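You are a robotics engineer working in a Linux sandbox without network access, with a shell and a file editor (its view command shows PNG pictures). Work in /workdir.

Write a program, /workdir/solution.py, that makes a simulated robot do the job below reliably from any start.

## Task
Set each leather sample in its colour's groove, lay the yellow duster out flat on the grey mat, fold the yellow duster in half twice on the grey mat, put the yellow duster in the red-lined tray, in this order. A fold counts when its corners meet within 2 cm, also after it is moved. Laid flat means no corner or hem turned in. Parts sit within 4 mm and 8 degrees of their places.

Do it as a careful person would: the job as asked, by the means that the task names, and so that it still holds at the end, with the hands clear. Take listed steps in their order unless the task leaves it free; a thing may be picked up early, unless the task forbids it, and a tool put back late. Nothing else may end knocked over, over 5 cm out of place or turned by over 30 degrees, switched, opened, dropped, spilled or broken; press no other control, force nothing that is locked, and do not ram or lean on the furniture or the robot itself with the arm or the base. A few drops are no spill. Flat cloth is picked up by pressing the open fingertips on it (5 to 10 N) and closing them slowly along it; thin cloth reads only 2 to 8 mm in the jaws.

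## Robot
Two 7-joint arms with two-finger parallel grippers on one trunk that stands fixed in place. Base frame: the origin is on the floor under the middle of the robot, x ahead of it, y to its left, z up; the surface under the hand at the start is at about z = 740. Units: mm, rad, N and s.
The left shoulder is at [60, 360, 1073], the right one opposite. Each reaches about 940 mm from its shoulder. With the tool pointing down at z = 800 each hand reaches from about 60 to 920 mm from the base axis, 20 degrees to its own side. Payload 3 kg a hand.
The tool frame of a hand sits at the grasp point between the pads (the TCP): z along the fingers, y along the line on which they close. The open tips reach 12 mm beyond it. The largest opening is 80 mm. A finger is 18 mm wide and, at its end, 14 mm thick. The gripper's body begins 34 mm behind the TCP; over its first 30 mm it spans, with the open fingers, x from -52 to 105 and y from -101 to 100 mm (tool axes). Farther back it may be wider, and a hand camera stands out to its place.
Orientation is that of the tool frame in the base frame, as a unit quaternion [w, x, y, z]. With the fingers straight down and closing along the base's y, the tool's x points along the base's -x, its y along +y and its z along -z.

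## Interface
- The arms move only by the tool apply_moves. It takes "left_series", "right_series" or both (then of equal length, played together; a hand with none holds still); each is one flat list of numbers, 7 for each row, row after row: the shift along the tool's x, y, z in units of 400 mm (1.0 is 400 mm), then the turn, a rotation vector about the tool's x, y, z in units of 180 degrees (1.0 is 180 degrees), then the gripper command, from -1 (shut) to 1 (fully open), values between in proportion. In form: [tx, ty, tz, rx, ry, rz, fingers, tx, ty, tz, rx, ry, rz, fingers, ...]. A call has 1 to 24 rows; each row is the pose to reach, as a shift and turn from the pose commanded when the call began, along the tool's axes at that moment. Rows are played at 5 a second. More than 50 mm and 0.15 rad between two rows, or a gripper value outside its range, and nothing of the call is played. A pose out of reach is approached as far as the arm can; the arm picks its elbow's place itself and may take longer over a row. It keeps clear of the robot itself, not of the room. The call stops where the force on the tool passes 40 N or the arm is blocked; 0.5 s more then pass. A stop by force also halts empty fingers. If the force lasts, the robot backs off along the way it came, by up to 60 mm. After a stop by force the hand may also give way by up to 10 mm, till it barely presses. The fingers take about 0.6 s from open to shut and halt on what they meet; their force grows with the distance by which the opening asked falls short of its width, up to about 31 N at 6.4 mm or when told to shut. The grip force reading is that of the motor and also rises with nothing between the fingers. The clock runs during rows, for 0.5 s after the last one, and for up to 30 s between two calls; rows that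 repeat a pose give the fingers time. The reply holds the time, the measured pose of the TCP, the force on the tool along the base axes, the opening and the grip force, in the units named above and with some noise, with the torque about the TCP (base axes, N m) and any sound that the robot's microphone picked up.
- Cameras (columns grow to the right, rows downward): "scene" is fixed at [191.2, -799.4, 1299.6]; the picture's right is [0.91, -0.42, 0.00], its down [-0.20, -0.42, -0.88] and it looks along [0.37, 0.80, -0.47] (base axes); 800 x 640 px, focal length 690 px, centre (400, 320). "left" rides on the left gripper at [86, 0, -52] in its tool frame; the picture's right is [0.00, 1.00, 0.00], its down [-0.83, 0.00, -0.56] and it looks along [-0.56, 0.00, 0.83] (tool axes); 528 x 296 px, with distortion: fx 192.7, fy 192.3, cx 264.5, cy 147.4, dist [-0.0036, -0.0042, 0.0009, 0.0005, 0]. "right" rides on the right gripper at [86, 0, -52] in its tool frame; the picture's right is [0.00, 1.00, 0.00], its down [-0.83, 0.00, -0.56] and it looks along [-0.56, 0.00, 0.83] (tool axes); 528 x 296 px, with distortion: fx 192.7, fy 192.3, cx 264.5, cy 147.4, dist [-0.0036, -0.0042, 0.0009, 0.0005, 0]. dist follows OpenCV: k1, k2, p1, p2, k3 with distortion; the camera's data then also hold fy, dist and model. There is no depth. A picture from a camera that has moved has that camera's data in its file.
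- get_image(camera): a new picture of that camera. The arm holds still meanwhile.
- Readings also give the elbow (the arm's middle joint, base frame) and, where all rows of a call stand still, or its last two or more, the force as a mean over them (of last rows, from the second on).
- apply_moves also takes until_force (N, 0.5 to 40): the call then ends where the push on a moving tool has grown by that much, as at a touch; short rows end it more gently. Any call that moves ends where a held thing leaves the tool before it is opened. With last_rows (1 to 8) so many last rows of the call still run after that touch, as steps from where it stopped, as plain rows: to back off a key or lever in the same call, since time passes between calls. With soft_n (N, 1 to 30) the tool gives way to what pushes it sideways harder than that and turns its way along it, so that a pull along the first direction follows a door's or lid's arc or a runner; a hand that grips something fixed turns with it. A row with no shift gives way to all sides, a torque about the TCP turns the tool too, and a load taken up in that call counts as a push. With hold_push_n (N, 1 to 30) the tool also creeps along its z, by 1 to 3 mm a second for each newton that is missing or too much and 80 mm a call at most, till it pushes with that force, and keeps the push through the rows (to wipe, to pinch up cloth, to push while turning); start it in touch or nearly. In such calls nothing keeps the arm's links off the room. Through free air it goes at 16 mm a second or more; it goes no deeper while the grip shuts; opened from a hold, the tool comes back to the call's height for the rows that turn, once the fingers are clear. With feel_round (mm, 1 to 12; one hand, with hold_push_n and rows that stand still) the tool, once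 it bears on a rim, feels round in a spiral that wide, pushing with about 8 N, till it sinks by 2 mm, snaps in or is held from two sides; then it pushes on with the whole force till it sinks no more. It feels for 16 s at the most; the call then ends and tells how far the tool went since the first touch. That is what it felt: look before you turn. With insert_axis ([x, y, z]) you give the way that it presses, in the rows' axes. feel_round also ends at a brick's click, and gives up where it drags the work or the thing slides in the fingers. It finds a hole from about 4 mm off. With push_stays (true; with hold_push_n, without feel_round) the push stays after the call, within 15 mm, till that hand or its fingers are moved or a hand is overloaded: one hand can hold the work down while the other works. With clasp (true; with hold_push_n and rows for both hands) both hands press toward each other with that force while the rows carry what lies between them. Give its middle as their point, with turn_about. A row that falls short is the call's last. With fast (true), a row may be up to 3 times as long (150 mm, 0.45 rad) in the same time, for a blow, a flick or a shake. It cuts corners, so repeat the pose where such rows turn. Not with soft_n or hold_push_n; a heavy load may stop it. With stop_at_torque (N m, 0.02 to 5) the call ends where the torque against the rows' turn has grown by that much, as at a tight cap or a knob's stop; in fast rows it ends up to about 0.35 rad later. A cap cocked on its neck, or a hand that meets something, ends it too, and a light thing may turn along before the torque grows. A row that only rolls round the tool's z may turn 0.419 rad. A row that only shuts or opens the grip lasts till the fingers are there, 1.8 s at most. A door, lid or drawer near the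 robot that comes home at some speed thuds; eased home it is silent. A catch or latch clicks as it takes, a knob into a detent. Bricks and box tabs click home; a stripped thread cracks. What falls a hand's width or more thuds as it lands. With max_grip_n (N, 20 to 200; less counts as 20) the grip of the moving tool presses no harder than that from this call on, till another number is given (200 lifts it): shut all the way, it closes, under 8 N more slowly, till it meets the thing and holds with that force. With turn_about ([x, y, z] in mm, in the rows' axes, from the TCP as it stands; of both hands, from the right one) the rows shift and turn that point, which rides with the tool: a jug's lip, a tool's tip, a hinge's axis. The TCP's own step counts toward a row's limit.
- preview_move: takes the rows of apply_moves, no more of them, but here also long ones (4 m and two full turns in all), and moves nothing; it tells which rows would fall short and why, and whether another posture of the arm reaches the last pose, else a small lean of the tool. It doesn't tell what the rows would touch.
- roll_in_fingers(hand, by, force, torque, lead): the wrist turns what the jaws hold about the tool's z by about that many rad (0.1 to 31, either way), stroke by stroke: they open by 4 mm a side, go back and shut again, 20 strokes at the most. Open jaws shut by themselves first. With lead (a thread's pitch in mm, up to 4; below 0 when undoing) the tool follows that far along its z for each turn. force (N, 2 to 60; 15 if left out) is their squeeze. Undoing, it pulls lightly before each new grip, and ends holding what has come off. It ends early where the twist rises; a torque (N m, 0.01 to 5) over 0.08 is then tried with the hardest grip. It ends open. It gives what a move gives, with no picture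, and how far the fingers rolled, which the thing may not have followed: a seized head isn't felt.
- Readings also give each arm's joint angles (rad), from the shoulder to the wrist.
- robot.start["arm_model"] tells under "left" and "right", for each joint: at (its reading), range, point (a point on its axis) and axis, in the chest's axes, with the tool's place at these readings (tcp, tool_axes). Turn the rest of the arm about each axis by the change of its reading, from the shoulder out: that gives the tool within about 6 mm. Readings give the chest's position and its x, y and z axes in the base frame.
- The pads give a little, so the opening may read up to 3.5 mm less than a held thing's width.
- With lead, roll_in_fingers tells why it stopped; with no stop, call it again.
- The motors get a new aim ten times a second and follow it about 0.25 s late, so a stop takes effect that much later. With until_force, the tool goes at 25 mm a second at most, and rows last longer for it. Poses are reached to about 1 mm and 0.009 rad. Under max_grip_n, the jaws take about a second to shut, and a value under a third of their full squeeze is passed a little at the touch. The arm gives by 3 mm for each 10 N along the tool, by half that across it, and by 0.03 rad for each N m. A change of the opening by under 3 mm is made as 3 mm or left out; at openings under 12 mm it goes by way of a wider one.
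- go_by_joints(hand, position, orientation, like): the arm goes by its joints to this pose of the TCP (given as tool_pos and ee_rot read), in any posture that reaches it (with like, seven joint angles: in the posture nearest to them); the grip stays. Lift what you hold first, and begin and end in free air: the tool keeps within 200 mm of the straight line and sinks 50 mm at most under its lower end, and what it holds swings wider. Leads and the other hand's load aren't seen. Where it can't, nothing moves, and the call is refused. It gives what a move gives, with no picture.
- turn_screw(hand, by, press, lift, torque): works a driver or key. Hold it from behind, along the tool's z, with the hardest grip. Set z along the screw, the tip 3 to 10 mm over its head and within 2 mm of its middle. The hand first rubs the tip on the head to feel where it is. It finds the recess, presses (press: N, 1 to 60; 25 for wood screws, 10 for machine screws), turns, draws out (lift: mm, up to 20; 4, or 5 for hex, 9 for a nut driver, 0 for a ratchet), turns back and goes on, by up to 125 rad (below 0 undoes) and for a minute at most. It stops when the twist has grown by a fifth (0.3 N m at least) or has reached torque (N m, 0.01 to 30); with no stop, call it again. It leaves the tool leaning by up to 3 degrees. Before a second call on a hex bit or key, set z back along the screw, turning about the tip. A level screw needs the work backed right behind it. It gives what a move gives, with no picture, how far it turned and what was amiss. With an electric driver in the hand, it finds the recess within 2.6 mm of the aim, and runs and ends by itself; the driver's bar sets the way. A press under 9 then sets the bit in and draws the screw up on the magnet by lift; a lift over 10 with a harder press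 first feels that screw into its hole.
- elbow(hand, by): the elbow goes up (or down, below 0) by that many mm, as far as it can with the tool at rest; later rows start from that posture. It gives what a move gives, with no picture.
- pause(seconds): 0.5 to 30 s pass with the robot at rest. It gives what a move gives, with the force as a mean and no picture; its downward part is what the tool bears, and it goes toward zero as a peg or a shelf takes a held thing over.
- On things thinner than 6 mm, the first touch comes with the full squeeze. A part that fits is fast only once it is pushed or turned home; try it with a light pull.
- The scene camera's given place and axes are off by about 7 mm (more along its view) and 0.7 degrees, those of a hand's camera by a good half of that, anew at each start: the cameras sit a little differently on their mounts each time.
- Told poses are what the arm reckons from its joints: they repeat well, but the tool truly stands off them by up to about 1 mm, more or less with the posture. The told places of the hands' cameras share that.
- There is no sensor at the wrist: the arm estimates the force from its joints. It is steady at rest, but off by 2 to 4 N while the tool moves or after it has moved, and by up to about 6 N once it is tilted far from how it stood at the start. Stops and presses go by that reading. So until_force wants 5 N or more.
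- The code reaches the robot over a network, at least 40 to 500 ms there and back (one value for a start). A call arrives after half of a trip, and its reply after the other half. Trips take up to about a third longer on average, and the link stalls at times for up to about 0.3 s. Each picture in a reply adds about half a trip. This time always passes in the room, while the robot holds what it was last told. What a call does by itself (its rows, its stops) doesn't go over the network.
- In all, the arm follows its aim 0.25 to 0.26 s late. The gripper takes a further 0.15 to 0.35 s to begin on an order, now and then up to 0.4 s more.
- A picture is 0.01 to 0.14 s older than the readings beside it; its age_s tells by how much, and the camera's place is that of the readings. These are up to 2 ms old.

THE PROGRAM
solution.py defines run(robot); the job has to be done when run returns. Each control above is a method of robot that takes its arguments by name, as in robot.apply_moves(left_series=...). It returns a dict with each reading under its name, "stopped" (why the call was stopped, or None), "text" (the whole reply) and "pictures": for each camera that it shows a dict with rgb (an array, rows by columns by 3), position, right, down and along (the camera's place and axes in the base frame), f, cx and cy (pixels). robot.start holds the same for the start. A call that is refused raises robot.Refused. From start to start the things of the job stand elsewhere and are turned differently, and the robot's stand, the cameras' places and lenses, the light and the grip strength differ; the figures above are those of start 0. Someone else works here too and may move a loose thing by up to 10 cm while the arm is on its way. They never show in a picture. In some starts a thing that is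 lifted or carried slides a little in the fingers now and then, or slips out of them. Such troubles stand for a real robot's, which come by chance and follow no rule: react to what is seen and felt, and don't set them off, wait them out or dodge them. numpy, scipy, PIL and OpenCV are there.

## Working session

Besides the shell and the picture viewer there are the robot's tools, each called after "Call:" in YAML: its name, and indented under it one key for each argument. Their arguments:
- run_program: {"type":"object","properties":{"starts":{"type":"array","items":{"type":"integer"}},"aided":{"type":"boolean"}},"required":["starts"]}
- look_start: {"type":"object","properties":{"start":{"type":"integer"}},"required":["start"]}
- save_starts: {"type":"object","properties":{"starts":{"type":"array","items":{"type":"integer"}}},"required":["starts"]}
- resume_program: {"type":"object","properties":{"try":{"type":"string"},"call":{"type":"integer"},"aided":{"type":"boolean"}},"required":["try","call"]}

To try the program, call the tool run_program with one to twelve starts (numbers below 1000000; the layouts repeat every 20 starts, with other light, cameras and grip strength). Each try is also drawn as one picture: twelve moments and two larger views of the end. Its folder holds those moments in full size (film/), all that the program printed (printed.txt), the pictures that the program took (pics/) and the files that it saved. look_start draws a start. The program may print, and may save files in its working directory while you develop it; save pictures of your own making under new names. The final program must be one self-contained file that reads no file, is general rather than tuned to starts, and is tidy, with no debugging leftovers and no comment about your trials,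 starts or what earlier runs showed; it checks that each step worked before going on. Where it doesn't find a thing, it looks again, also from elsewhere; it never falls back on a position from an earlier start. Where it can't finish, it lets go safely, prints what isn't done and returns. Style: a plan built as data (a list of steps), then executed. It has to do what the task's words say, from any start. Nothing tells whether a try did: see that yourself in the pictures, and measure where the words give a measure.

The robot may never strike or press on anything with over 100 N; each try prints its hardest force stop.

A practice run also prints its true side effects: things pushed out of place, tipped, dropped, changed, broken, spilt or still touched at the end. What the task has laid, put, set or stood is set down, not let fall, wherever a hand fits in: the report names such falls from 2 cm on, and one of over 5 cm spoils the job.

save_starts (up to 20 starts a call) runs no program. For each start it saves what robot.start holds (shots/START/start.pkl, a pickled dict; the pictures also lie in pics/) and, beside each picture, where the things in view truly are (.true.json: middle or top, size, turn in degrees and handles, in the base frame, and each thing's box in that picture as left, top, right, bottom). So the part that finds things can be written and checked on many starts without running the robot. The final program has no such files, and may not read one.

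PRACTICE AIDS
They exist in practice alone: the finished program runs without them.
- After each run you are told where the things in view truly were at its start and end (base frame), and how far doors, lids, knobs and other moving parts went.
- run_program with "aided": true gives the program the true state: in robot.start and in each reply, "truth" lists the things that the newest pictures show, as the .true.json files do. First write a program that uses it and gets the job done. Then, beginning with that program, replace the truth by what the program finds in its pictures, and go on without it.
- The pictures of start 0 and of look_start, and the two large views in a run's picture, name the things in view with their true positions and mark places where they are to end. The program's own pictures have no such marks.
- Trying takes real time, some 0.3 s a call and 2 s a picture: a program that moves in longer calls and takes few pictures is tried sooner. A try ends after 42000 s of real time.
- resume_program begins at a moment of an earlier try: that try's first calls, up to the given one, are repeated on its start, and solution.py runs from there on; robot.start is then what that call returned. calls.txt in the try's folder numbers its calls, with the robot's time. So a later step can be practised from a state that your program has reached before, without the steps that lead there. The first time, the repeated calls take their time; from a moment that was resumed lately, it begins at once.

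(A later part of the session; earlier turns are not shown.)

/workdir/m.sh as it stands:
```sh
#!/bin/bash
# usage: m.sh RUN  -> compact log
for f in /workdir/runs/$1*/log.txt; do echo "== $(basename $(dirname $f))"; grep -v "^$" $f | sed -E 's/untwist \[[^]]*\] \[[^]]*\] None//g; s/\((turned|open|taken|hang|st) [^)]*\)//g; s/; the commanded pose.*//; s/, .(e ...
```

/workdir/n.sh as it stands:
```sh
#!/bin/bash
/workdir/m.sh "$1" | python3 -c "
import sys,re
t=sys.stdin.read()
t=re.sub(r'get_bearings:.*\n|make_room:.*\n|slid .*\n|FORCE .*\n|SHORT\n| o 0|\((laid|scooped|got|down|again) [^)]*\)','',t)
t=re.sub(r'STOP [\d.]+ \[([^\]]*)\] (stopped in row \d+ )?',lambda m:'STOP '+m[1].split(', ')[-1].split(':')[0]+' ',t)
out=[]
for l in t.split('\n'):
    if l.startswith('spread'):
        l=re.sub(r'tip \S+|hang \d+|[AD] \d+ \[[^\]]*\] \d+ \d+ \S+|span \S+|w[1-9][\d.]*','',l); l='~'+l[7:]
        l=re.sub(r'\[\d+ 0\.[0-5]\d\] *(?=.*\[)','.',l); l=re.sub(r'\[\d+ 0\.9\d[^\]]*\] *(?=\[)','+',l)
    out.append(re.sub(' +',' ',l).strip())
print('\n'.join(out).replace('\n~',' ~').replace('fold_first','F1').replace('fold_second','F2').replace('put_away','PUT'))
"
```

Call:
run_program:
  starts: [40,42,43,45,49,50,51,54,57,59]
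  aided: true

```text
start 40: the program ran to its end; ended at 1632 s after 698 calls; force stops 0; side effects: none; picture: runs/119_start40/film.png
truly, at the start (base frame, mm): grooved sample board middle [410.0, -253.0, 746.0], turned -92.0 degrees; tan leather sample middle [680.0, -247.0, 745.0], turned -104.0 degrees; black leather sample middle [544.0, -278.0, 745.0], turned -98.0 degrees; red leather sample middle [678.0, -319.0, 745.0], turned 60.0 degrees; teal leather sample middle [543.0, -163.0, 745.0], turned -90.0 degrees; brown studded leather sample middle [561.0, -335.0, 745.0], turned -89.0 degrees; silver glitter leather sample middle [559.0, -234.0, 745.0], turned -80.0 degrees; pink glitter leather sample middle [698.0, -171.0, 746.0], turned 162.0 degrees; yellow duster middle [708.0, 388.0, 757.0], its own corners [[816.0, 420.0, 741.0], [794.0, 338.0, 748.0], [585.0, 387.0, 741.0], [716.0, 471.0, 742.0]], 27% lying open; grey mat top [517.0, 60.0, 742.0], turned 90.0 degrees; cloth tray top [435.0, 366.0, 744.0], turned -92.0 degrees; sample leaflet middle [863.0, -224.0, 873.0], turned -92.0 degrees; red-lined tray middle [435.0, 366.0, 752.0], turned -92.0 degrees; folded teal t-shirt middle [473.0, -502.0, 771.0], turned -89.0 degrees; folded teal t-shirt middle [476.0, -498.0, 750.0], turned -91.0 degrees; blue-lined tray middle [682.0, -505.0, 750.0], turned -90.0 degrees
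truly, at the end (base frame, mm): grooved sample board middle [410.0, -253.0, 746.0], turned -92.0 degrees; tan leather sample middle [680.0, -247.0, 745.0], turned -104.0 degrees; black leather sample middle [544.0, -278.0, 745.0], turned -98.0 degrees; red leather sample middle [678.0, -319.0, 745.0], turned 60.0 degrees; teal leather sample middle [563.0, -189.0, 745.0], turned -95.0 degrees; brown studded leather sample middle [561.0, -335.0, 745.0], turned -89.0 degrees; silver glitter leather sample middle [559.0, -234.0, 745.0], turned -80.0 degrees; pink glitter leather sample middle [698.0, -171.0, 746.0], turned 162.0 degrees; yellow duster middle [412.0, 377.0, 748.0], its own corners [[468.0, 307.0, 745.0], [474.0, 305.0, 758.0], [472.0, 299.0, 750.0], [469.0, 305.0, 745.0]], 25% lying open; grey mat top [517.0, 60.0, 742.0], turned 90.0 degrees; cloth tray top [435.0, 366.0, 744.0], turned -92.0 degrees; red-lined tray middle [435.0, 366.0, 752.0], turned -92.0 degrees; folded teal t-shirt middle [473.0, -502.0, 771.0], turned -89.0 degrees; folded teal t-shirt middle [476.0, -498.0, 750.0], turned -91.0 degrees; pink tin middle [457.0, -705.0, 755.0], turned -90.0 degrees; blue-lined tray middle [682.0, -505.0, 750.0], turned -90.0 degrees

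start 42: the program ran to its end; ended at 1407 s after 667 calls; force stops 0; side effects: none; picture: runs/119_start42/film.png
truly, at the start (base frame, mm): grooved sample board middle [391.0, -242.0, 748.0], turned -99.0 degrees; tan leather sample middle [664.0, -307.0, 745.0], turned -116.0 degrees; black leather sample middle [562.0, -320.0, 745.0], turned -89.0 degrees; red leather sample middle [670.0, -403.0, 745.0], turned 8.0 degrees; teal leather sample middle [554.0, -217.0, 745.0], turned -91.0 degrees; brown studded leather sample middle [553.0, -375.0, 745.0], turned -88.0 degrees; silver glitter leather sample middle [534.0, -254.0, 745.0], turned -99.0 degrees; pink glitter leather sample middle [686.0, -218.0, 745.0], turned -83.0 degrees; yellow duster middle [717.0, 316.0, 755.0], its own corners [[803.0, 372.0, 741.0], [813.0, 291.0, 744.0], [628.0, 329.0, 744.0], [679.0, 407.0, 741.0]], 26% lying open; grey mat top [517.0, 10.0, 742.0], turned 90.0 degrees; cloth tray top [435.0, 311.0, 744.0], turned -92.0 degrees; sample leaflet middle [864.0, -266.0, 873.0], turned -89.0 degrees; red-lined tray middle [435.0, 311.0, 752.0], turned -92.0 degrees; blue-lined tray middle [682.0, -555.0, 750.0], turned -90.0 degrees; folded teal t-shirt middle [473.0, -552.0, 771.0], turned -89.0 degrees; folded teal t-shirt middle [476.0, -548.0, 750.0], turned -91.0 degrees
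truly, at the end (base frame, mm): grooved sample board middle [391.0, -242.0, 748.0], turned -99.0 degrees; tan leather sample middle [664.0, -307.0, 745.0], turned -116.0 degrees; black leather sample middle [562.0, -320.0, 745.0], turned -89.0 degrees; red leather sample middle [670.0, -403.0, 745.0], turned 8.0 degrees; teal leather sample middle [554.0, -217.0, 745.0], turned -91.0 degrees; brown studded leather sample middle [553.0, -375.0, 745.0], turned -88.0 degrees; silver glitter leather sample middle [534.0, -254.0, 745.0], turned -99.0 degrees; pink glitter leather sample middle [686.0, -218.0, 745.0], turned -83.0 degrees; yellow duster middle [576.0, 34.0, 748.0], its own corners [[659.0, -107.0, 760.0], [527.0, -61.0, 748.0], [424.0, 148.0, 752.0], [611.0, 156.0, 743.0]], 64% lying open; grey mat top [517.0, 10.0, 742.0], turned 90.0 degrees; cloth tray top [434.0, 317.0, 744.0], turned -92.0 degrees; folded teal t-shirt middle [473.0, -552.0, 771.0], turned -89.0 degrees; folded teal t-shirt middle [476.0, -548.0, 750.0], turned -91.0 degrees; blue-lined tray middle [682.0, -555.0, 750.0], turned -90.0 degrees; pink tin middle [457.0, -755.0, 755.0], turned -90.0 degrees

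start 43: the program ran to its end; ended at 1375 s after 583 calls; force stops 0; side effects: none; picture: runs/119_start43/film.png
truly, at the start (base frame, mm): grooved sample board middle [460.0, -303.0, 746.0], turned -86.0 degrees; tan leather sample middle [723.0, -274.0, 745.0], turned -87.0 degrees; black leather sample middle [593.0, -317.0, 745.0], turned -86.0 degrees; red leather sample middle [697.0, -320.0, 745.0], turned -96.0 degrees; teal leather sample middle [639.0, -208.0, 745.0], turned -81.0 degrees; brown studded leather sample middle [707.0, -381.0, 745.0], turned -104.0 degrees; silver glitter leather sample middle [590.0, -264.0, 745.0], turned -105.0 degrees; pink glitter leather sample middle [748.0, -232.0, 745.0], turned -88.0 degrees; yellow duster middle [758.0, 339.0, 756.0], its own corners [[829.0, 402.0, 741.0], [861.0, 341.0, 748.0], [675.0, 329.0, 741.0], [761.0, 431.0, 741.0]], 25% lying open; grey mat top [567.0, 10.0, 742.0], turned 90.0 degrees; cloth tray top [484.0, 319.0, 744.0], turned -88.0 degrees; red-lined tray middle [484.0, 319.0, 752.0], turned -88.0 degrees; sample leaflet middle [920.0, -206.0, 873.0], turned -91.0 degrees
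truly, at the end (base frame, mm): grooved sample board middle [460.0, -303.0, 746.0], turned -86.0 degrees; tan leather sample middle [723.0, -274.0, 745.0], turned -87.0 degrees; black leather sample middle [593.0, -317.0, 745.0], turned -86.0 degrees; red leather sample middle [697.0, -320.0, 745.0], turned -96.0 degrees; teal leather sample middle [639.0, -208.0, 745.0], turned -81.0 degrees; brown studded leather sample middle [707.0, -381.0, 745.0], turned -104.0 degrees; silver glitter leather sample middle [590.0, -264.0, 745.0], turned -105.0 degrees; pink glitter leather sample middle [748.0, -232.0, 745.0], turned -88.0 degrees; yellow duster middle [554.0, 0.0, 743.0], its own corners [[698.0, -146.0, 743.0], [690.0, 138.0, 744.0], [408.0, 144.0, 744.0], [417.0, -137.0, 743.0]], 97% lying open; grey mat top [567.0, 10.0, 742.0], turned 90.0 degrees; cloth tray top [484.0, 319.0, 744.0], turned -88.0 degrees; folded teal t-shirt middle [523.0, -552.0, 771.0], turned -89.0 degrees; folded teal t-shirt middle [526.0, -548.0, 750.0], turned -91.0 degrees; pink tin middle [507.0, -755.0, 755.0], turned -90.0 degrees; blue-lined tray middle [732.0, -555.0, 750.0], turned -90.0 degrees

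start 45: the program ran to its end; ended at 1529 s after 620 calls; force stops 0; side effects: sample beige on the floor; picture: runs/119_start45/film.png
truly, at the start (base frame, mm): grooved sample board middle [435.0, -215.0, 748.0], turned 81.0 degrees; tan leather sample middle [639.0, -195.0, 747.0], turned 19.0 degrees; black leather sample middle [488.0, -374.0, 745.0], turned -118.0 degrees; red leather sample middle [657.0, -319.0, 745.0], turned 100.0 degrees; teal leather sample middle [563.0, -209.0, 746.0], turned -44.0 degrees; brown studded leather sample middle [608.0, -380.0, 745.0], turned -86.0 degrees; silver glitter leather sample middle [623.0, -274.0, 745.0], turned -93.0 degrees; pink glitter leather sample middle [744.0, -261.0, 745.0], turned -119.0 degrees; yellow duster middle [758.0, 369.0, 756.0], its own corners [[832.0, 403.0, 741.0], [858.0, 330.0, 748.0], [662.0, 349.0, 741.0], [689.0, 439.0, 741.0]], 29% lying open; grey mat top [567.0, 10.0, 742.0], turned 90.0 degrees; cloth tray top [486.0, 311.0, 744.0], turned -88.0 degrees; folded teal t-shirt middle [522.0, -552.0, 771.0], turned -89.0 degrees; folded teal t-shirt middle [525.0, -548.0, 750.0], turned -91.0 degrees; red-lined tray middle [486.0, 311.0, 752.0], turned -88.0 degrees; sample leaflet middle [916.0, -205.0, 873.0], turned -90.0 degrees; blue-lined tray middle [732.0, -555.0, 750.0], turned -90.0 degrees
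truly, at the end (base frame, mm): grooved sample board middle [433.0, -246.0, 748.0], turned 80.0 degrees; tan leather sample middle [391.0, -36.0, 7.0], turned 30.0 degrees; black leather sample middle [488.0, -374.0, 745.0], turned -118.0 degrees; red leather sample middle [657.0, -319.0, 745.0], turned 100.0 degrees; teal leather sample middle [557.0, -215.0, 745.0], turned -58.0 degrees; brown studded leather sample middle [608.0, -380.0, 745.0], turned -86.0 degrees; silver glitter leather sample middle [623.0, -274.0, 745.0], turned -93.0 degrees; pink glitter leather sample middle [744.0, -261.0, 745.0], turned -119.0 degrees; yellow duster middle [509.0, -38.0, 746.0], its own corners [[441.0, -113.0, 743.0], [438.0, -105.0, 743.0], [455.0, -101.0, 761.0], [458.0, -108.0, 758.0]], 26% lying open; grey mat top [567.0, 10.0, 742.0], turned 90.0 degrees; cloth tray top [502.0, 311.0, 744.0], turned -87.0 degrees; folded teal t-shirt middle [522.0, -552.0, 771.0], turned -89.0 degrees; folded teal t-shirt middle [525.0, -548.0, 750.0], turned -91.0 degrees; sample leaflet middle [916.0, -205.0, 873.0], turned -90.0 degrees; red-lined tray middle [502.0, 311.0, 752.0], turned -87.0 degrees; pink tin middle [507.0, -755.0, 755.0], turned -90.0 degrees

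start 49: the program ran to its end; ended at 1417 s after 610 calls; force stops 1, the hardest at 40 N; side effects: none; picture: runs/119_start49/film.png
truly, at the start (base frame, mm): grooved sample board middle [339.0, -302.0, 746.0], turned -90.0 degrees; tan leather sample middle [605.0, -316.0, 745.0], turned 170.0 degrees; black leather sample middle [500.0, -313.0, 745.0], turned -101.0 degrees; red leather sample middle [660.0, -298.0, 745.0], turned 10.0 degrees; teal leather sample middle [484.0, -214.0, 745.0], turned -93.0 degrees; brown studded leather sample middle [465.0, -357.0, 745.0], turned -91.0 degrees; silver glitter leather sample middle [471.0, -261.0, 745.0], turned -76.0 degrees; pink glitter leather sample middle [598.0, -196.0, 746.0], turned 76.0 degrees; yellow duster middle [642.0, 346.0, 756.0], its own corners [[725.0, 390.0, 741.0], [744.0, 318.0, 747.0], [533.0, 358.0, 741.0], [657.0, 442.0, 743.0]], 29% lying open; grey mat top [467.0, 10.0, 742.0], turned 90.0 degrees; cloth tray top [387.0, 308.0, 744.0], turned -91.0 degrees; sample leaflet middle [822.0, -164.0, 873.0], turned -93.0 degrees; red-lined tray middle [387.0, 308.0, 752.0], turned -91.0 degrees; blue-lined tray middle [632.0, -555.0, 750.0], turned -90.0 degrees
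truly, at the end (base frame, mm): grooved sample board middle [339.0, -302.0, 746.0], turned -90.0 degrees; tan leather sample middle [605.0, -316.0, 745.0], turned 170.0 degrees; black leather sample middle [500.0, -313.0, 745.0], turned -101.0 degrees; red leather sample middle [660.0, -298.0, 745.0], turned 10.0 degrees; teal leather sample middle [484.0, -214.0, 745.0], turned -93.0 degrees; brown studded leather sample middle [465.0, -357.0, 745.0], turned -91.0 degrees; silver glitter leather sample middle [471.0, -261.0, 745.0], turned -76.0 degrees; pink glitter leather sample middle [598.0, -196.0, 746.0], turned 76.0 degrees; yellow duster middle [492.0, 25.0, 744.0], its own corners [[341.0, -106.0, 750.0], [604.0, -135.0, 749.0], [563.0, 155.0, 746.0], [366.0, 172.0, 748.0]], 85% lying open; grey mat top [467.0, 10.0, 742.0], turned 90.0 degrees; cloth tray top [387.0, 308.0, 744.0], turned -91.0 degrees; folded teal t-shirt middle [422.0, -552.0, 771.0], turned -89.0 degrees; folded teal t-shirt middle [425.0, -548.0, 750.0], turned -91.0 degrees; blue-lined tray middle [632.0, -555.0, 750.0], turned -90.0 degrees; pink tin middle [407.0, -755.0, 755.0], turned -90.0 degrees; sample leaflet middle [822.0, -164.0, 873.0], turned -93.0 degrees

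start 50: the program ran to its end; ended at 1367 s after 599 calls; force stops 0; side effects: none; picture: runs/119_start50/film.png
truly, at the start (base frame, mm): grooved sample board middle [372.0, -301.0, 746.0], turned -89.0 degrees; tan leather sample middle [614.0, -395.0, 745.0], turned 98.0 degrees; black leather sample middle [505.0, -328.0, 745.0], turned -97.0 degrees; red leather sample middle [650.0, -305.0, 745.0], turned -74.0 degrees; teal leather sample middle [503.0, -227.0, 745.0], turned -101.0 degrees; brown studded leather sample middle [508.0, -392.0, 745.0], turned -93.0 degrees; silver glitter leather sample middle [506.0, -276.0, 745.0], turned -86.0 degrees; pink glitter leather sample middle [661.0, -217.0, 745.0], turned 118.0 degrees; yellow duster middle [635.0, 324.0, 758.0], its own corners [[706.0, 389.0, 741.0], [740.0, 311.0, 741.0], [557.0, 344.0, 741.0], [574.0, 384.0, 741.0]], 24% lying open; grey mat top [467.0, 10.0, 742.0], turned 90.0 degrees; cloth tray top [368.0, 325.0, 744.0], turned -90.0 degrees; sample leaflet middle [827.0, -231.0, 873.0], turned -91.0 degrees; red-lined tray middle [368.0, 325.0, 752.0], turned -90.0 degrees; folded teal t-shirt middle [423.0, -552.0, 771.0], turned -89.0 degrees; blue-lined tray middle [632.0, -555.0, 750.0], turned -90.0 degrees; folded teal t-shirt middle [426.0, -548.0, 750.0], turned -91.0 degrees
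truly, at the end (base frame, mm): grooved sample board middle [372.0, -301.0, 746.0], turned -89.0 degrees; tan leather sample middle [614.0, -395.0, 745.0], turned 98.0 degrees; black leather sample middle [505.0, -328.0, 745.0], turned -97.0 degrees; red leather sample middle [650.0, -305.0, 745.0], turned -74.0 degrees; teal leather sample middle [503.0, -227.0, 745.0], turned -101.0 degrees; brown studded leather sample middle [508.0, -392.0, 745.0], turned -93.0 degrees; silver glitter leather sample middle [506.0, -276.0, 745.0], turned -86.0 degrees; pink glitter leather sample middle [661.0, -217.0, 745.0], turned 118.0 degrees; yellow duster middle [499.0, 8.0, 747.0], its own corners [[378.0, -142.0, 743.0], [621.0, -126.0, 765.0], [560.0, 132.0, 744.0], [359.0, 149.0, 743.0]], 76% lying open; grey mat top [467.0, 10.0, 742.0], turned 90.0 degrees; cloth tray top [368.0, 325.0, 744.0], turned -90.0 degrees; folded teal t-shirt middle [423.0, -552.0, 771.0], turned -89.0 degrees; folded teal t-shirt middle [426.0, -548.0, 750.0], turned -91.0 degrees; blue-lined tray middle [632.0, -555.0, 750.0], turned -90.0 degrees; pink tin middle [407.0, -755.0, 755.0], turned -90.0 degrees

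start 51: the program ran to its end; ended at 1490 s after 660 calls; force stops 0; side effects: none; picture: runs/119_start51/film.png
truly, at the start (base frame, mm): grooved sample board middle [393.0, -356.0, 746.0], turned -93.0 degrees; tan leather sample middle [653.0, -246.0, 747.0], turned 10.0 degrees; black leather sample middle [545.0, -410.0, 745.0], turned -144.0 degrees; red leather sample middle [683.0, -371.0, 745.0], turned 88.0 degrees; teal leather sample middle [573.0, -249.0, 746.0], turned -123.0 degrees; brown studded leather sample middle [655.0, -443.0, 745.0], turned -78.0 degrees; silver glitter leather sample middle [602.0, -327.0, 745.0], turned -103.0 degrees; pink glitter leather sample middle [742.0, -276.0, 745.0], turned 170.0 degrees; yellow duster middle [680.0, 304.0, 756.0], its own corners [[787.0, 345.0, 741.0], [780.0, 276.0, 757.0], [591.0, 284.0, 741.0], [663.0, 391.0, 742.0]], 27% lying open; grey mat top [517.0, -40.0, 742.0], turned 90.0 degrees; cloth tray top [418.0, 291.0, 744.0], turned -90.0 degrees; red-lined tray middle [418.0, 291.0, 752.0], turned -90.0 degrees; folded teal t-shirt middle [473.0, -602.0, 771.0], turned -89.0 degrees; folded teal t-shirt middle [476.0, -598.0, 750.0], turned -91.0 degrees
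truly, at the end (base frame, mm): grooved sample board middle [393.0, -356.0, 746.0], turned -93.0 degrees; tan leather sample middle [654.0, -248.0, 747.0], turned 10.0 degrees; black leather sample middle [545.0, -410.0, 745.0], turned -144.0 degrees; red leather sample middle [683.0, -371.0, 745.0], turned 88.0 degrees; teal leather sample middle [573.0, -249.0, 746.0], turned -123.0 degrees; brown studded leather sample middle [655.0, -443.0, 745.0], turned -78.0 degrees; silver glitter leather sample middle [602.0, -327.0, 745.0], turned -103.0 degrees; pink glitter leather sample middle [742.0, -276.0, 745.0], turned 170.0 degrees; yellow duster middle [504.0, -36.0, 746.0], its own corners [[439.0, -187.0, 747.0], [470.0, -181.0, 743.0], [468.0, 114.0, 743.0], [436.0, 104.0, 743.0]], 48% lying open; grey mat top [517.0, -40.0, 742.0], turned 90.0 degrees; cloth tray top [418.0, 291.0, 744.0], turned -90.0 degrees; folded teal t-shirt middle [473.0, -602.0, 771.0], turned -89.0 degrees; folded teal t-shirt middle [476.0, -598.0, 750.0], turned -91.0 degrees; sample leaflet middle [871.0, -258.0, 873.0], turned -89.0 degrees; blue-lined tray middle [682.0, -605.0, 750.0], turned -90.0 degrees; red-lined tray middle [418.0, 291.0, 752.0], turned -90.0 degrees

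start 54: the program ran to its end; ended at 1615 s after 700 calls; force stops 2, the hardest at 68 N; side effects: none; picture: runs/119_start54/film.png
truly, at the start (base frame, mm): grooved sample board middle [437.0, -406.0, 746.0], turned -86.0 degrees; tan leather sample middle [694.0, -362.0, 745.0], turned -108.0 degrees; black leather sample middle [566.0, -384.0, 745.0], turned -82.0 degrees; red leather sample middle [716.0, -426.0, 745.0], turned 70.0 degrees; teal leather sample middle [751.0, -519.0, 745.0], turned 101.0 degrees; brown studded leather sample middle [584.0, -458.0, 745.0], turned -117.0 degrees; silver glitter leather sample middle [779.0, -306.0, 745.0], turned 167.0 degrees; pink glitter leather sample middle [592.0, -324.0, 745.0], turned 58.0 degrees; yellow duster middle [769.0, 220.0, 755.0], its own corners [[852.0, 267.0, 741.0], [867.0, 185.0, 750.0], [679.0, 217.0, 741.0], [747.0, 313.0, 741.0]], 27% lying open; grey mat top [567.0, -90.0, 742.0], turned 90.0 degrees; cloth tray top [478.0, 209.0, 744.0], turned -91.0 degrees; red-lined tray middle [478.0, 209.0, 752.0], turned -91.0 degrees; folded teal t-shirt middle [522.0, -652.0, 771.0], turned -89.0 degrees; folded teal t-shirt middle [525.0, -648.0, 750.0], turned -91.0 degrees
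truly, at the end (base frame, mm): grooved sample board middle [437.0, -406.0, 746.0], turned -86.0 degrees; tan leather sample middle [694.0, -362.0, 745.0], turned -108.0 degrees; black leather sample middle [566.0, -384.0, 745.0], turned -82.0 degrees; red leather sample middle [716.0, -426.0, 745.0], turned 70.0 degrees; teal leather sample middle [751.0, -519.0, 745.0], turned 101.0 degrees; brown studded leather sample middle [584.0, -458.0, 745.0], turned -117.0 degrees; silver glitter leather sample middle [779.0, -306.0, 745.0], turned 167.0 degrees; pink glitter leather sample middle [592.0, -324.0, 745.0], turned 58.0 degrees; yellow duster middle [467.0, 213.0, 747.0], its own corners [[529.0, 159.0, 760.0], [539.0, 158.0, 759.0], [537.0, 138.0, 746.0], [537.0, 135.0, 745.0]], 28% lying open; grey mat top [567.0, -90.0, 742.0], turned 90.0 degrees; cloth tray top [478.0, 209.0, 744.0], turned -91.0 degrees; red-lined tray middle [478.0, 209.0, 752.0], turned -91.0 degrees; folded teal t-shirt middle [522.0, -652.0, 771.0], turned -89.0 degrees; folded teal t-shirt middle [525.0, -648.0, 750.0], turned -91.0 degrees; blue-lined tray middle [732.0, -655.0, 750.0], turned -90.0 degrees; pink tin middle [507.0, -855.0, 755.0], turned -90.0 degrees

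start 57: the program ran to its end; ended at 1603 s after 634 calls; force stops 0; side effects: none; picture: runs/119_start57/film.png
truly, at the start (base frame, mm): grooved sample board middle [455.0, -207.0, 748.0], turned 109.0 degrees; tan leather sample middle [721.0, -305.0, 745.0], turned -86.0 degrees; black leather sample middle [648.0, -363.0, 745.0], turned 3.0 degrees; red leather sample middle [727.0, -351.0, 745.0], turned -96.0 degrees; teal leather sample middle [716.0, -422.0, 745.0], turned -35.0 degrees; brown studded leather sample middle [557.0, -373.0, 745.0], turned -47.0 degrees; silver glitter leather sample middle [623.0, -258.0, 745.0], turned -69.0 degrees; pink glitter leather sample middle [785.0, -119.0, 745.0], turned 3.0 degrees; yellow duster middle [738.0, 325.0, 758.0], its own corners [[808.0, 362.0, 741.0], [824.0, 292.0, 745.0], [664.0, 362.0, 741.0], [753.0, 414.0, 741.0]], 22% lying open; grey mat top [567.0, 10.0, 742.0], turned 90.0 degrees; cloth tray top [481.0, 327.0, 744.0], turned -85.0 degrees; red-lined tray middle [481.0, 327.0, 752.0], turned -85.0 degrees; folded teal t-shirt middle [523.0, -552.0, 771.0], turned -89.0 degrees; folded teal t-shirt middle [526.0, -548.0, 750.0], turned -91.0 degrees
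truly, at the end (base frame, mm): grooved sample board middle [453.0, -239.0, 748.0], turned 106.0 degrees; tan leather sample middle [721.0, -305.0, 745.0], turned -86.0 degrees; black leather sample middle [648.0, -363.0, 745.0], turned 3.0 degrees; red leather sample middle [727.0, -351.0, 745.0], turned -96.0 degrees; teal leather sample middle [716.0, -422.0, 745.0], turned -35.0 degrees; brown studded leather sample middle [557.0, -373.0, 745.0], turned -47.0 degrees; silver glitter leather sample middle [623.0, -258.0, 745.0], turned -69.0 degrees; pink glitter leather sample middle [785.0, -119.0, 745.0], turned 3.0 degrees; yellow duster middle [507.0, -40.0, 746.0], its own corners [[442.0, -114.0, 743.0], [441.0, -110.0, 743.0], [440.0, -87.0, 763.0], [441.0, -97.0, 762.0]], 26% lying open; grey mat top [567.0, 10.0, 742.0], turned 90.0 degrees; cloth tray top [481.0, 327.0, 744.0], turned -85.0 degrees; folded teal t-shirt middle [523.0, -552.0, 771.0], turned -89.0 degrees; folded teal t-shirt middle [526.0, -548.0, 750.0], turned -91.0 degrees; sample leaflet middle [925.0, -190.0, 873.0], turned -89.0 degrees; pink tin middle [507.0, -755.0, 755.0], turned -90.0 degrees; red-lined tray middle [481.0, 327.0, 752.0], turned -85.0 degrees

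start 59: the program ran to its end; ended at 1367 s after 593 calls; force stops 0; side effects: none; picture: runs/119_start59/film.png
truly, at the start (base frame, mm): grooved sample board middle [427.0, -250.0, 746.0], turned -98.0 degrees; tan leather sample middle [675.0, -212.0, 745.0], turned 105.0 degrees; black leather sample middle [697.0, -359.0, 745.0], turned 58.0 degrees; red leather sample middle [689.0, -291.0, 745.0], turned -81.0 degrees; teal leather sample middle [613.0, -159.0, 745.0], turned 106.0 degrees; brown studded leather sample middle [565.0, -338.0, 745.0], turned -81.0 degrees; silver glitter leather sample middle [566.0, -271.0, 745.0], turned 40.0 degrees; pink glitter leather sample middle [727.0, -108.0, 745.0], turned 171.0 degrees; yellow duster middle [675.0, 364.0, 755.0], its own corners [[762.0, 411.0, 741.0], [770.0, 327.0, 747.0], [592.0, 359.0, 741.0], [661.0, 452.0, 741.0]], 28% lying open; grey mat top [517.0, 60.0, 742.0], turned 90.0 degrees; cloth tray top [439.0, 370.0, 744.0], turned -90.0 degrees; red-lined tray middle [439.0, 370.0, 752.0], turned -90.0 degrees; sample leaflet middle [869.0, -121.0, 873.0], turned -86.0 degrees; folded teal t-shirt middle [472.0, -502.0, 771.0], turned -89.0 degrees
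truly, at the end (base frame, mm): grooved sample board middle [427.0, -250.0, 746.0], turned -98.0 degrees; tan leather sample middle [675.0, -212.0, 745.0], turned 105.0 degrees; black leather sample middle [697.0, -359.0, 745.0], turned 58.0 degrees; red leather sample middle [689.0, -291.0, 745.0], turned -81.0 degrees; teal leather sample middle [613.0, -159.0, 745.0], turned 106.0 degrees; brown studded leather sample middle [565.0, -338.0, 745.0], turned -81.0 degrees; silver glitter leather sample middle [566.0, -271.0, 745.0], turned 40.0 degrees; pink glitter leather sample middle [727.0, -108.0, 745.0], turned 171.0 degrees; yellow duster middle [539.0, 42.0, 744.0], its own corners [[612.0, -100.0, 744.0], [414.0, -105.0, 754.0], [396.0, 187.0, 743.0], [654.0, 173.0, 761.0]], 85% lying open; grey mat top [517.0, 60.0, 742.0], turned 90.0 degrees; cloth tray top [439.0, 370.0, 744.0], turned -90.0 degrees; folded teal t-shirt middle [472.0, -502.0, 771.0], turned -89.0 degrees; folded teal t-shirt middle [475.0, -498.0, 750.0], turned -91.0 degrees; pink tin middle [457.0, -705.0, 755.0], turned -90.0 degrees; blue-lined tray middle [682.0, -505.0, 750.0], turned -90.0 degrees; sample leaflet middle [869.0, -121.0, 873.0], turned -86.0 degrees
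```

```bash
cd /workdir; ./n.sh 119 | cut -c1-700
```

```text
== 119_start40 ~ ..[19 0.77] ~ +++[23 0.97 297x300 k6 d5]
F1: w2.2 w2.2 [25 0.48 149x303 r0 d5 T2 0,-8,1 T1 0,-7,0] s0,0 s0,0
F2: w2.5 drawn [-47. -1.] w2.5 [31 0.25 153x150 r14 d3 T2 1,1,-2 T1 -6,-11,-12 B1 -5,-5,-12 max 17] [32 0.25 153x150 r3 d2 T2 1,2,-2 T1 -6,-10,-11 B1 -5,-4,-11 max 17] s6,9 o [2. 2.] o [2. 2.] o [2. 2.]
PUT: [36 0.24 153x150 r5 d3 T2 1,2,-2 T1 -6,-10,-11 B1 -5,-4,-11 max 17] w3.6 [39 0.26 152x162 r354 d8 T2 3,1,0 T1 13,-19,-10 B1 8,-20,-10 max 25] ~ ..[43 0.79] ~ +++[47 0.96 297x297 k4 d7]
F1: w2.2 w2.5 [49 0.49 148x304 r0 d3 T2 -3,-9,0 T1 0,-8,0] s0,0 s0,7
F2: w2.5 drawn [-62. 2.] STOP scoop_firmly (left hand): the held thing left the tool
w10.1 w9.5 w2.8 [57 0.25 154x154 r0 d12 T2 0,7,-3 T1 9,8,-6 B1 7,18,-7 max 21] [58 0.25 155x153 r0 d10 T2 1,7,-3 T1 10,8,-6 B1 8,18,-7 max 21] s0,0 o [ 6. 13.] ~ w0.6 w0.8 .[62 0.27] STOP spread an arm cant follow the way
[64 0.25] ~ [66 0.20] !no corner has come free ~ ..[73 0.26] ~ ..[77 0.71] ~ ++[80 0.96 297x296 k0 d4]
F1: w2.5 w2.2 [82 0.48 149x296 r0 d4 T2 -2,-1,6 T1 1,5,13] s0,12 s0,0
F2: w2.5 drawn [-41. 0.] w2.2 [88 0.23 155x147 r0 d8 T2 -4,0,-9 T1 3,2,-11 B1 5,3,-11 max 12] [89 0.24 156x148 r0 d9 T2 -5,0,-8 T1 2,1,-10 B1 4,3,-10 max 11] s0,0 o [4. 8.] o [4. 8.] o [4. 8.]
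PUT: [93 0.23 155x147 r1 d8 T2 -5,0,-8 T1 2,1,-10 B1 4,3,-10 max 11] w3.1 [96 0.24 150x155 r3 d8 T2 -2,-6,-8 T1 -5,0,-13 B1 -6,2,-13 max 14] s0,0 DONE 1630.9
3018
== 119_start42 ~ ..[19 0.69] ~ +++[23 0.98 300x302 k7 d6]
F1: w1.9 w1.9 [25 0.49 150x305 r0 d5 T2 -1,-7,0 T1 -2,-5,0] s0,0 s0,0
F2: w3.2 drawn [-47. -4.] w3.5 [31 0.26 155x154 r0 d2 T2 -1,-3,-2 T1 -3,-7,-17 B1 -5,7,-17 max 19] [32 0.26 155x154 r0 d2 T2 -1,-3,-2 T1 -3,-6,-16 B1 -5,8,-16 max 19] s0,0 o [-1. 11.] o [-1. 11.] o [-1. 11.]
PUT: [36 0.26 154x154 r0 d2 T2 -1,-3,-2 T1 -3,-6,-16 B1 -5,8,-16 max 19] w3.8 [39 0.26 154x156 r0 d6 T2 3,-4,-1 T1 7,-9,-18 B1 -5,-10,-18 max 21] s7,9 DONE 462.4 ~ w0.0 w0.0 [43 0.23] STOP pinch an arm cant follow the way
[45 0.22] ~ [47 0.28] STOP take_corner (right hand): the held thing left the tool
w10.0 span 239>242 [48 0.46] D 94 [267. 142.] 3 266 #1:3 w1.6 span 242>263 [49 0.81] ~ ++[52 0.98 298x299 k1 d6]
F1: w1.9 w1.9 [54 0.49 149x301 r0 d5 T2 -1,-9,0 T1 -15,-20,5] s0,0 s0,4
F2: w3.2 drawn [-45. -3.] w2.9 [60 0.26 153x160 r0 d5 T2 -2,1,-1 T1 -1,16,-14 B1 13,36,-16 max 41] [61 0.26 153x161 r0 d5 T2 -1,0,0 T1 0,18,-10 B1 14,38,-12 max 43] s0,0 o [ 2. 23.] ~ ..[66 0.84] ~ ++[69 0.98 298x299 k4 d5]
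F1: w1.9 w2.3 [71 0.49 149x301 r0 d4 T2 -1,-8,0 T1 2,-5,5] s0,0 s0,6
F2: STOP scoop_firmly (right hand): the held thing left the tool
w8.2 w2.8 drawn [-61. 0.] w1.9 [78 0.25 156x152 r0 d3 T2 1,0,-2 T1 -2,-8,-8 B1 -4,-1,-13 max 14] [79 0.25 155x151 r0 d3 T2 1,0,-3 T1 -1,-8,-7 B1 -3,-1,-12 max 12] s0,7 o [0. 5.] o [0. 5.] o [0. 5.]
PUT: [83 0.25 154x152 r0 d3 T2 1,0,-3 T1 -1,-8,-7 B1 -3,-1,-12 max 12] w3.1 [86 0.25 153x154 r0 d4 T2 4,-3,-3 T1 9,-10,-7 B1 5,-14,-13 max 20] s9,13 ~ w0.2 w0.2 w0.4 !the fingers did not catch the cloth ~ ..[92 0.63] ~ 2641
== 119_start43 ~ ..[19 0.91] ~ ++[22 0.97 296x298 k-0 d8] ~ ++[25 0.98 297x299 k0 d3]
F1: w2.4 w2.0 [27 0.49 150x302 r0 d8 T2 1,0,7 T1 -2,4,0] s0,0 s0,0
F2: w2.4 drawn [-49. -2.] w2.6 [33 0.25 154x155 r192 d4 T2 8,-33,-7 T1 0,-15,-15 B1 4,-21,-15 max 35] [34 0.25 154x156 r167 d3 T2 7,-34,-8 T1 -1,-15,-15 B1 3,-21,-15 max 36] ~ ..[38 0.78] ~ ++[41 0.96 294x297 k-4 d10]
F1: w2.0 w2.4 [43 0.49 154x307 r2 d9 T2 0,2,2 T1 -13,13,0] s35,24 ~ [45 0.82] ~ ++[48 0.97 297x298 k1 d3]
F1: w2.4 w2.0 [50 0.49 149x300 r0 d3 T2 1,-1,6 T1 0,0,1] s0,0 s0,0
F2: w2.9 drawn [-56. -2.] w2.6 [56 0.25 155x158 r230 d5 T2 -5,-8,-12 T1 -11,21,-12 B1 -9,19,-12 max 30] [57 0.25 155x160 r245 d4 T2 -6,-7,-11 T1 -11,21,-11 B1 -9,19,-11 max 28] ~ ..[61 0.40] ~ ..[65 0.66] ~ ++[68 0.95 297x297 k-2 d7] ~ 2445
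== 119_start45 ~ ..w0.0 [20 0.76] ~ ++[23 0.95 294x300 k4 d6]
F1: w2.3 w2.3 [25 0.49 148x308 r0 d6 T2 -2,-13,-2 T1 13,-16,3] s0,0 s0,9
F2: w2.1 drawn [-51. -1.] w10.3 STOP scoop_firmly (left hand): the held thing left the tool
w8.8 STOP scoop_firmly (left hand): the held thing left the tool
w10.7 [33 0.25 156x155 r0 d6 T2 -3,2,0 T1 -1,-14,-4 B1 -11,2,-6 max 19] [34 0.25 156x155 r0 d6 T2 -3,2,0 T1 -1,-14,-5 B1 -11,2,-6 max 19] s8,13 o [1. 3.] ~ w0.8 .[38 0.39] !the fingers did not catch the cloth ~ [42 0.17] !no corner has come free ~ [46 0.17] !no corner has come free ~ [50 0.12] !no corner has come free ~ [54 0.11] !no corner has come free ~ ..[60 0.65] ~ [61 0.82] ~ w0.0 !the fingers did not catch the cloth ~ [63 0.83] ~ [64 0.77] ~ ..[68 0.67] ~ [69 0.76] ~ +++[73 0.96 294x299 k7 d6]
F1: w1.9 w2.3 [75 0.49 149x304 r0 d7 T2 0,-10,1 T1 2,-8,1] s0,0 s0,10
F2: w2.5 drawn [-63. 6.] w2.7 STOP F2 an arm cant follow the way
[81 0.25 151x150 r56 d3 T2 3,-7,-3 T1 -14,-12,-18 B1 -17,-4,-18 max 26] ~ 3546
== 119_start49 ~ ..[24 0.63] ~ [25 0.74] ~ [26 0.76] ~ [27 0.72] ~ [28 0.75] ~ w0.0 w0.0 w0.0 !the fingers did not catch the cloth ~ ..[33 0.89] ~ ++[36 0.97 299x298 k-1 d11] ~ ++[39 0.98 297x301 k0 d4]
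F1: w1.9 w1.9 [41 0.49 151x306 r0 d8 T2 0,3,15 T1 -1,1,0] s0,0 s0,0
F2: w3.0 drawn [-64. 4.] w2.7 [47 0.25 150x159 r738 d10 T2 -16,-16,5 T1 -33,3,-9 B1 -30,-3,-9 max 34] [48 0.25 155x154 r55 d4 T2 13,-2,-5 T1 -3,24,-5 B1 2,18,-5 max 31] [49 0.25 155x153 r58 d5 T2 12,-2,-5 T1 -4,24,-5 B1 1,18,-5 max 31] s0,0 o [ 5. 23.] ~ ..w0.0 [54 0.74] ~ ++[57 0.97 297x298 k3 d6]
F1: w2.3 w2.3 [59 0.49 152x302 r0 d5 T2 -3,1,2 T1 2,2,10] s0,0 s0,0
F2: w3.8 drawn [-60. -5.] w2.3 [65 0.25 156x153 r0 d4 T2 5,-12,-6 T1 0,3,-5 B1 2,0,-8 max 16] [66 0.25 157x152 r0 d7 T2 6,-11,-7 T1 0,4,-5 B1 3,1,-8 max 16] s0,9 o [ 2. 13.] ~ .w0.0 .[71 0.84] ~ 2586
== 119_start50 ~ ..[19 0.88] +[21 0.96 296x297 k-3 d5]
F1: w2.0 w2.0 [23 0.48 147x300 r210 d2 T2 -3,1,3 T1 35,8,9] ~ [24 0.84] ~ +++[28 0.97 297x300 k-4 d5]
F1: w2.4 w2.4 [30 0.48 148x300 r0 d5 T2 -1,0,1 T1 -2,6,2] s0,0 s0,0
F2: w5.6 drawn [-42. -4.] w3.2 [36 0.25 150x150 r0 d3 T2 1,-7,-12 T1 -3,-4,-13 B1 -2,-6,-16 max 17] [37 0.25 150x151 r0 d3 T2 1,-7,-11 T1 -3,-3,-12 B1 -2,-5,-15 max 16] s0,0 o [2. 6.] o [2. 6.] o [2. 6.]
PUT: [41 0.25 150x150 r0 d3 T2 1,-7,-11 T1 -3,-3,-12 B1 -2,-5,-15 max 16] w3.6 [44 0.25 153x158 r0 d6 T2 9,-1,-11 T1 4,-12,-12 B1 4,-13,-16 max 21] s5,10 DONE 630.0 ~ ..[50 0.81] ~ ++[53 0.97 295x296 k-2 d3]
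F1: w2.4 w2.0 [55 0.48 148x299 r0 d5 T2 -2,0,0 T1 -3,3,3] s0,0 s0,0
F2: w4.0 drawn [-42. -1.] w3.6 [61 0.25 156x154 r0 d6 T2 0,-9,-10 T1 7,-8,-12 B1 7,-4,-15 max 17] [62 0.25 155x153 r0 d6 T2 0,-7,-7 T1 7,-7,-11 B1 7,-3,-13 max 15] s0,0 o [9. 8.] o [9. 8.] o [9. 8.]
PUT: [66 0.25 158x152 r0 d5 T2 0,-7,-7 T1 7,-7,-11 B1 7,-3,-13 max 15] w2.4 [69 0.24 149x154 r280 d3 T2 8,-1,-7 T1 10,-6,-10 B1 10,-6,-15 max 19] ~ ..w0.8 [74 0.30] ~ ..[79 0.43] ~ ..[83 0.74] ~ 2545
== 119_start51 ~ ..[19 0.86] ~ ++[22 0.97 299x299 k4 d6]
F1: w2.0 w2.3 [24 0.49 150x302 r0 d4 T2 -2,-9,1 T1 0,-6,1] s0,0 s0,7
F2: w3.5 drawn [-57. -9.] w3.9 [30 0.25 151x154 r0 d4 T2 -1,-4,-7 T1 5,-7,-7 B1 0,6,-7 max 14] [31 0.25 152x154 r0 d4 T2 1,-5,-7 T1 7,-8,-7 B1 3,5,-7 max 14] s0,7 o [3. 9.] o [3. 9.] o [3. 9.]
PUT: [35 0.25 153x154 r0 d4 T2 1,-5,-7 T1 7,-8,-7 B1 3,5,-7 max 14] w4.3 [38 0.25 153x153 r0 d9 T2 7,-2,-11 T1 10,0,-11 B1 -1,-2,-11 max 15] s8,0 DONE 461.0 ~ .[43 0.29] !no second corner has come free ~ .[48 0.22] !no second corner has come free ~ [52 0.22] !no corner has come free ~ [56 0.16] !no corner has come free ~ .[61 0.31] w0.0 w0.0 w0.0 !the fingers did not catch the cloth ~ ..[67 0.63] ~ ++[70 0.95 295x297 k-1 d6]
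F1: w2.3 w2.0 [72 0.44 147x301 r13 d20 T2 -14,-28,0 T1 1,1,2] ~ [73 0.75] ~ ++[76 0.97 297x299 k3 d7]
F1: w2.0 w2.3 [78 0.47 148x301 r469 d10 T2 26,-10,2 T1 1,0,6] ~ w0.4 [79 0.77] ~ +++[83 0.97 297x300 k5 d4]
F1: w2.0 w2.0 [85 0.46 148x303 r209 d17 T2 -32,-10,0 T1 -31,-6,4] ~ 2814
== 119_start54 ~ ..[19 0.61] ~ [20 0.85] ~ ++[23 0.98 298x299 k3 d3]
F1: w2.5 w2.0 [25 0.49 151x302 r0 d5 T2 -1,-5,2 T1 1,-4,5] s0,0 s0,0
F2: w3.6 drawn [-44. 2.] w10.6 w10.6 w3.4 [33 0.25 156x152 r0 d6 T2 0,-3,-1 T1 -4,0,-12 B1 -6,1,-16 max 17] [34 0.25 154x152 r0 d5 T2 0,-3,0 T1 -4,1,-10 B1 -6,2,-14 max 16] s0,0 o [-1. 6.] o [-1. 6.] o [-1. 6.]
PUT: [38 0.25 156x153 r0 d5 T2 0,-3,0 T1 -4,1,-10 B1 -6,2,-14 max 16] w4.2 [41 0.26 151x162 r130 d6 T2 4,-1,-1 T1 1,-16,-11 B1 -2,-18,-15 max 24] s0,14 ~ w0.0 w0.0 w0.0 !the fingers did not catch the cloth
[43 0.23] ~ .[46 0.40] STOP spread an arm cant follow the way
[47 0.42] ~ ..[51 0.82] ~ [52 0.85] ~ ++[55 0.96 296x298 k7 d11] ~ STOP take_corner (right hand): the force on the tool passed its limit at 68 N
w1.7 span 262>263 [56 0.96 295x300 k-6 d7] [57 0.97 296x299 k-6 d9] [58 0.98 299x299 k4 d6] ~ ++[61 0.97 296x297 k5 d11] ~ ..[65 0.71] ~ ++[68 0.95 294x297 k-1 d8] ~ STOP take_corner (right hand): the force on the tool passed its limit at 47 N
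w1.7 span 261>264 [69 0.94 295x298 k2 d6] [70 0.96 296x298 k1 d7] [71 0.97 298x298 k2 d8]
F1: w2.0 w2.2 [73 0.49 152x302 r0 d9 T2 0,-4,8 T1 3,-4,0] s0,0 s0,0
F2: w3.6 drawn [-45. 4.] w4.2 [79 0.25 154x152 r0 d4 T2 3,-3,-4 T1 -10,1,-16 B1 -7,3,-16 max 19] [80 0.25 154x152 r0 d4 T2 2,-3,-4 T1 -10,1,-15 B1 -7,3,-15 max 18] s9,0 o [4. 5.] o [4. 5.] o [4. 5.]
PUT: [84 0.25 155x152 r0 d5 T2 2,-3,-4 T1 -10,1,-15 B1 -7,3,-15 max 18] w3.4 [87 0.26 152x167 r241 d10 T2 10,-1,-1 T1 8,-21,-14 B1 8,-24,-15 max 29] ~ 2798
== 119_start57 ~ ..[22 0.84] ~ ++[25 0.96 294x297 k3 d9]
F1: w2.0 w2.0 [27 0.53 163x303 r153 d6 T2 26,-8,1 T1 29,-5,0] ~ ++[30 0.98 298x298 k1 d5]
F1: w2.0 w2.2 [32 0.49 150x301 r0 d7 T2 -2,4,0 T1 -2,6,1] s0,0 s0,0
F2: w2.3 drawn [-34. -1.] w3.9 [38 0.26 160x154 r15 d7 T2 3,-17,5 T1 11,-11,-7 B1 12,-15,-7 max 20] [39 0.26 160x154 r17 d7 T2 3,-16,5 T1 11,-11,-7 B1 12,-15,-7 max 20] s0,17 o [13. 10.] ~ ..[44 0.94 298x291 k0 d10]
F1: w1.8 w1.0 [46 0.49 154x307 r37 d9 T2 1,-19,3 T1 24,-13,0] s21,0 ~ [48 0.85] ~ ++[51 0.98 297x300 k1 d3]
F1: w1.8 w2.0 [53 0.49 150x300 r0 d7 T2 5,-2,1 T1 0,-3,1] s0,0 s0,0
F2: w3.2 drawn [-43. -5.] STOP scoop_firmly (left hand): the held thing left the tool
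w5.6 [59 0.26 155x152 r0 d3 T2 8,-3,-1 T1 -5,-1,-14 B1 -7,7,-14 max 22] [60 0.26 155x152 r0 d4 T2 8,-4,-1 T1 -5,-1,-13 B1 -7,7,-13 max 22] s6,4 o [-1. 12.] ~ w0.0 .w0.0 w0.0 .[65 0.72] ~ ++[68 0.98 298x299 k2 d3]
F1: w2.3 w2.3 [70 0.49 150x303 r0 d6 T2 -1,-5,0 T1 2,-4,0] s0,0 s0,0
F2: w3.2 drawn [-46. -2.] w7.2 w7.8 w7.4 STOP F2 an arm cant follow the way
[79 0.25 152x151 r275 d3 T2 1,-10,-1 T1 2,-27,-20 B1 1,-23,-20 max 34] ~ 2719
== 119_start59 ~ ..[20 0.32] ~ ..w0.0 [24 0.77] ~ +++[28 0.97 298x297 k4 d3]
F1: w0.8 w2.1 [31 0.33 155x269 r2582 d48 T2 -165,146,-7 T1 -6,8,-6] ~ .[34 0.25] !no second corner has come free ~ ..w0.8 [41 0.32] ~ .[44 0.18] !no second corner has come free ~ .[49 0.23] !no second corner has come free ~ w0.0 .[54 0.16] !no second corner has come free ~ ..[60 0.70] ~ [61 0.86] ~ [62 0.89] ~ ++[65 0.94 297x297 k-8 d14] ~ +++[69 0.96 295x300 k3 d7]
F1: w2.3 w2.6 [71 0.47 148x306 r270 d8 T2 16,-17,12 T1 8,-10,-5] ~ [72 0.82] ~ 2708
```

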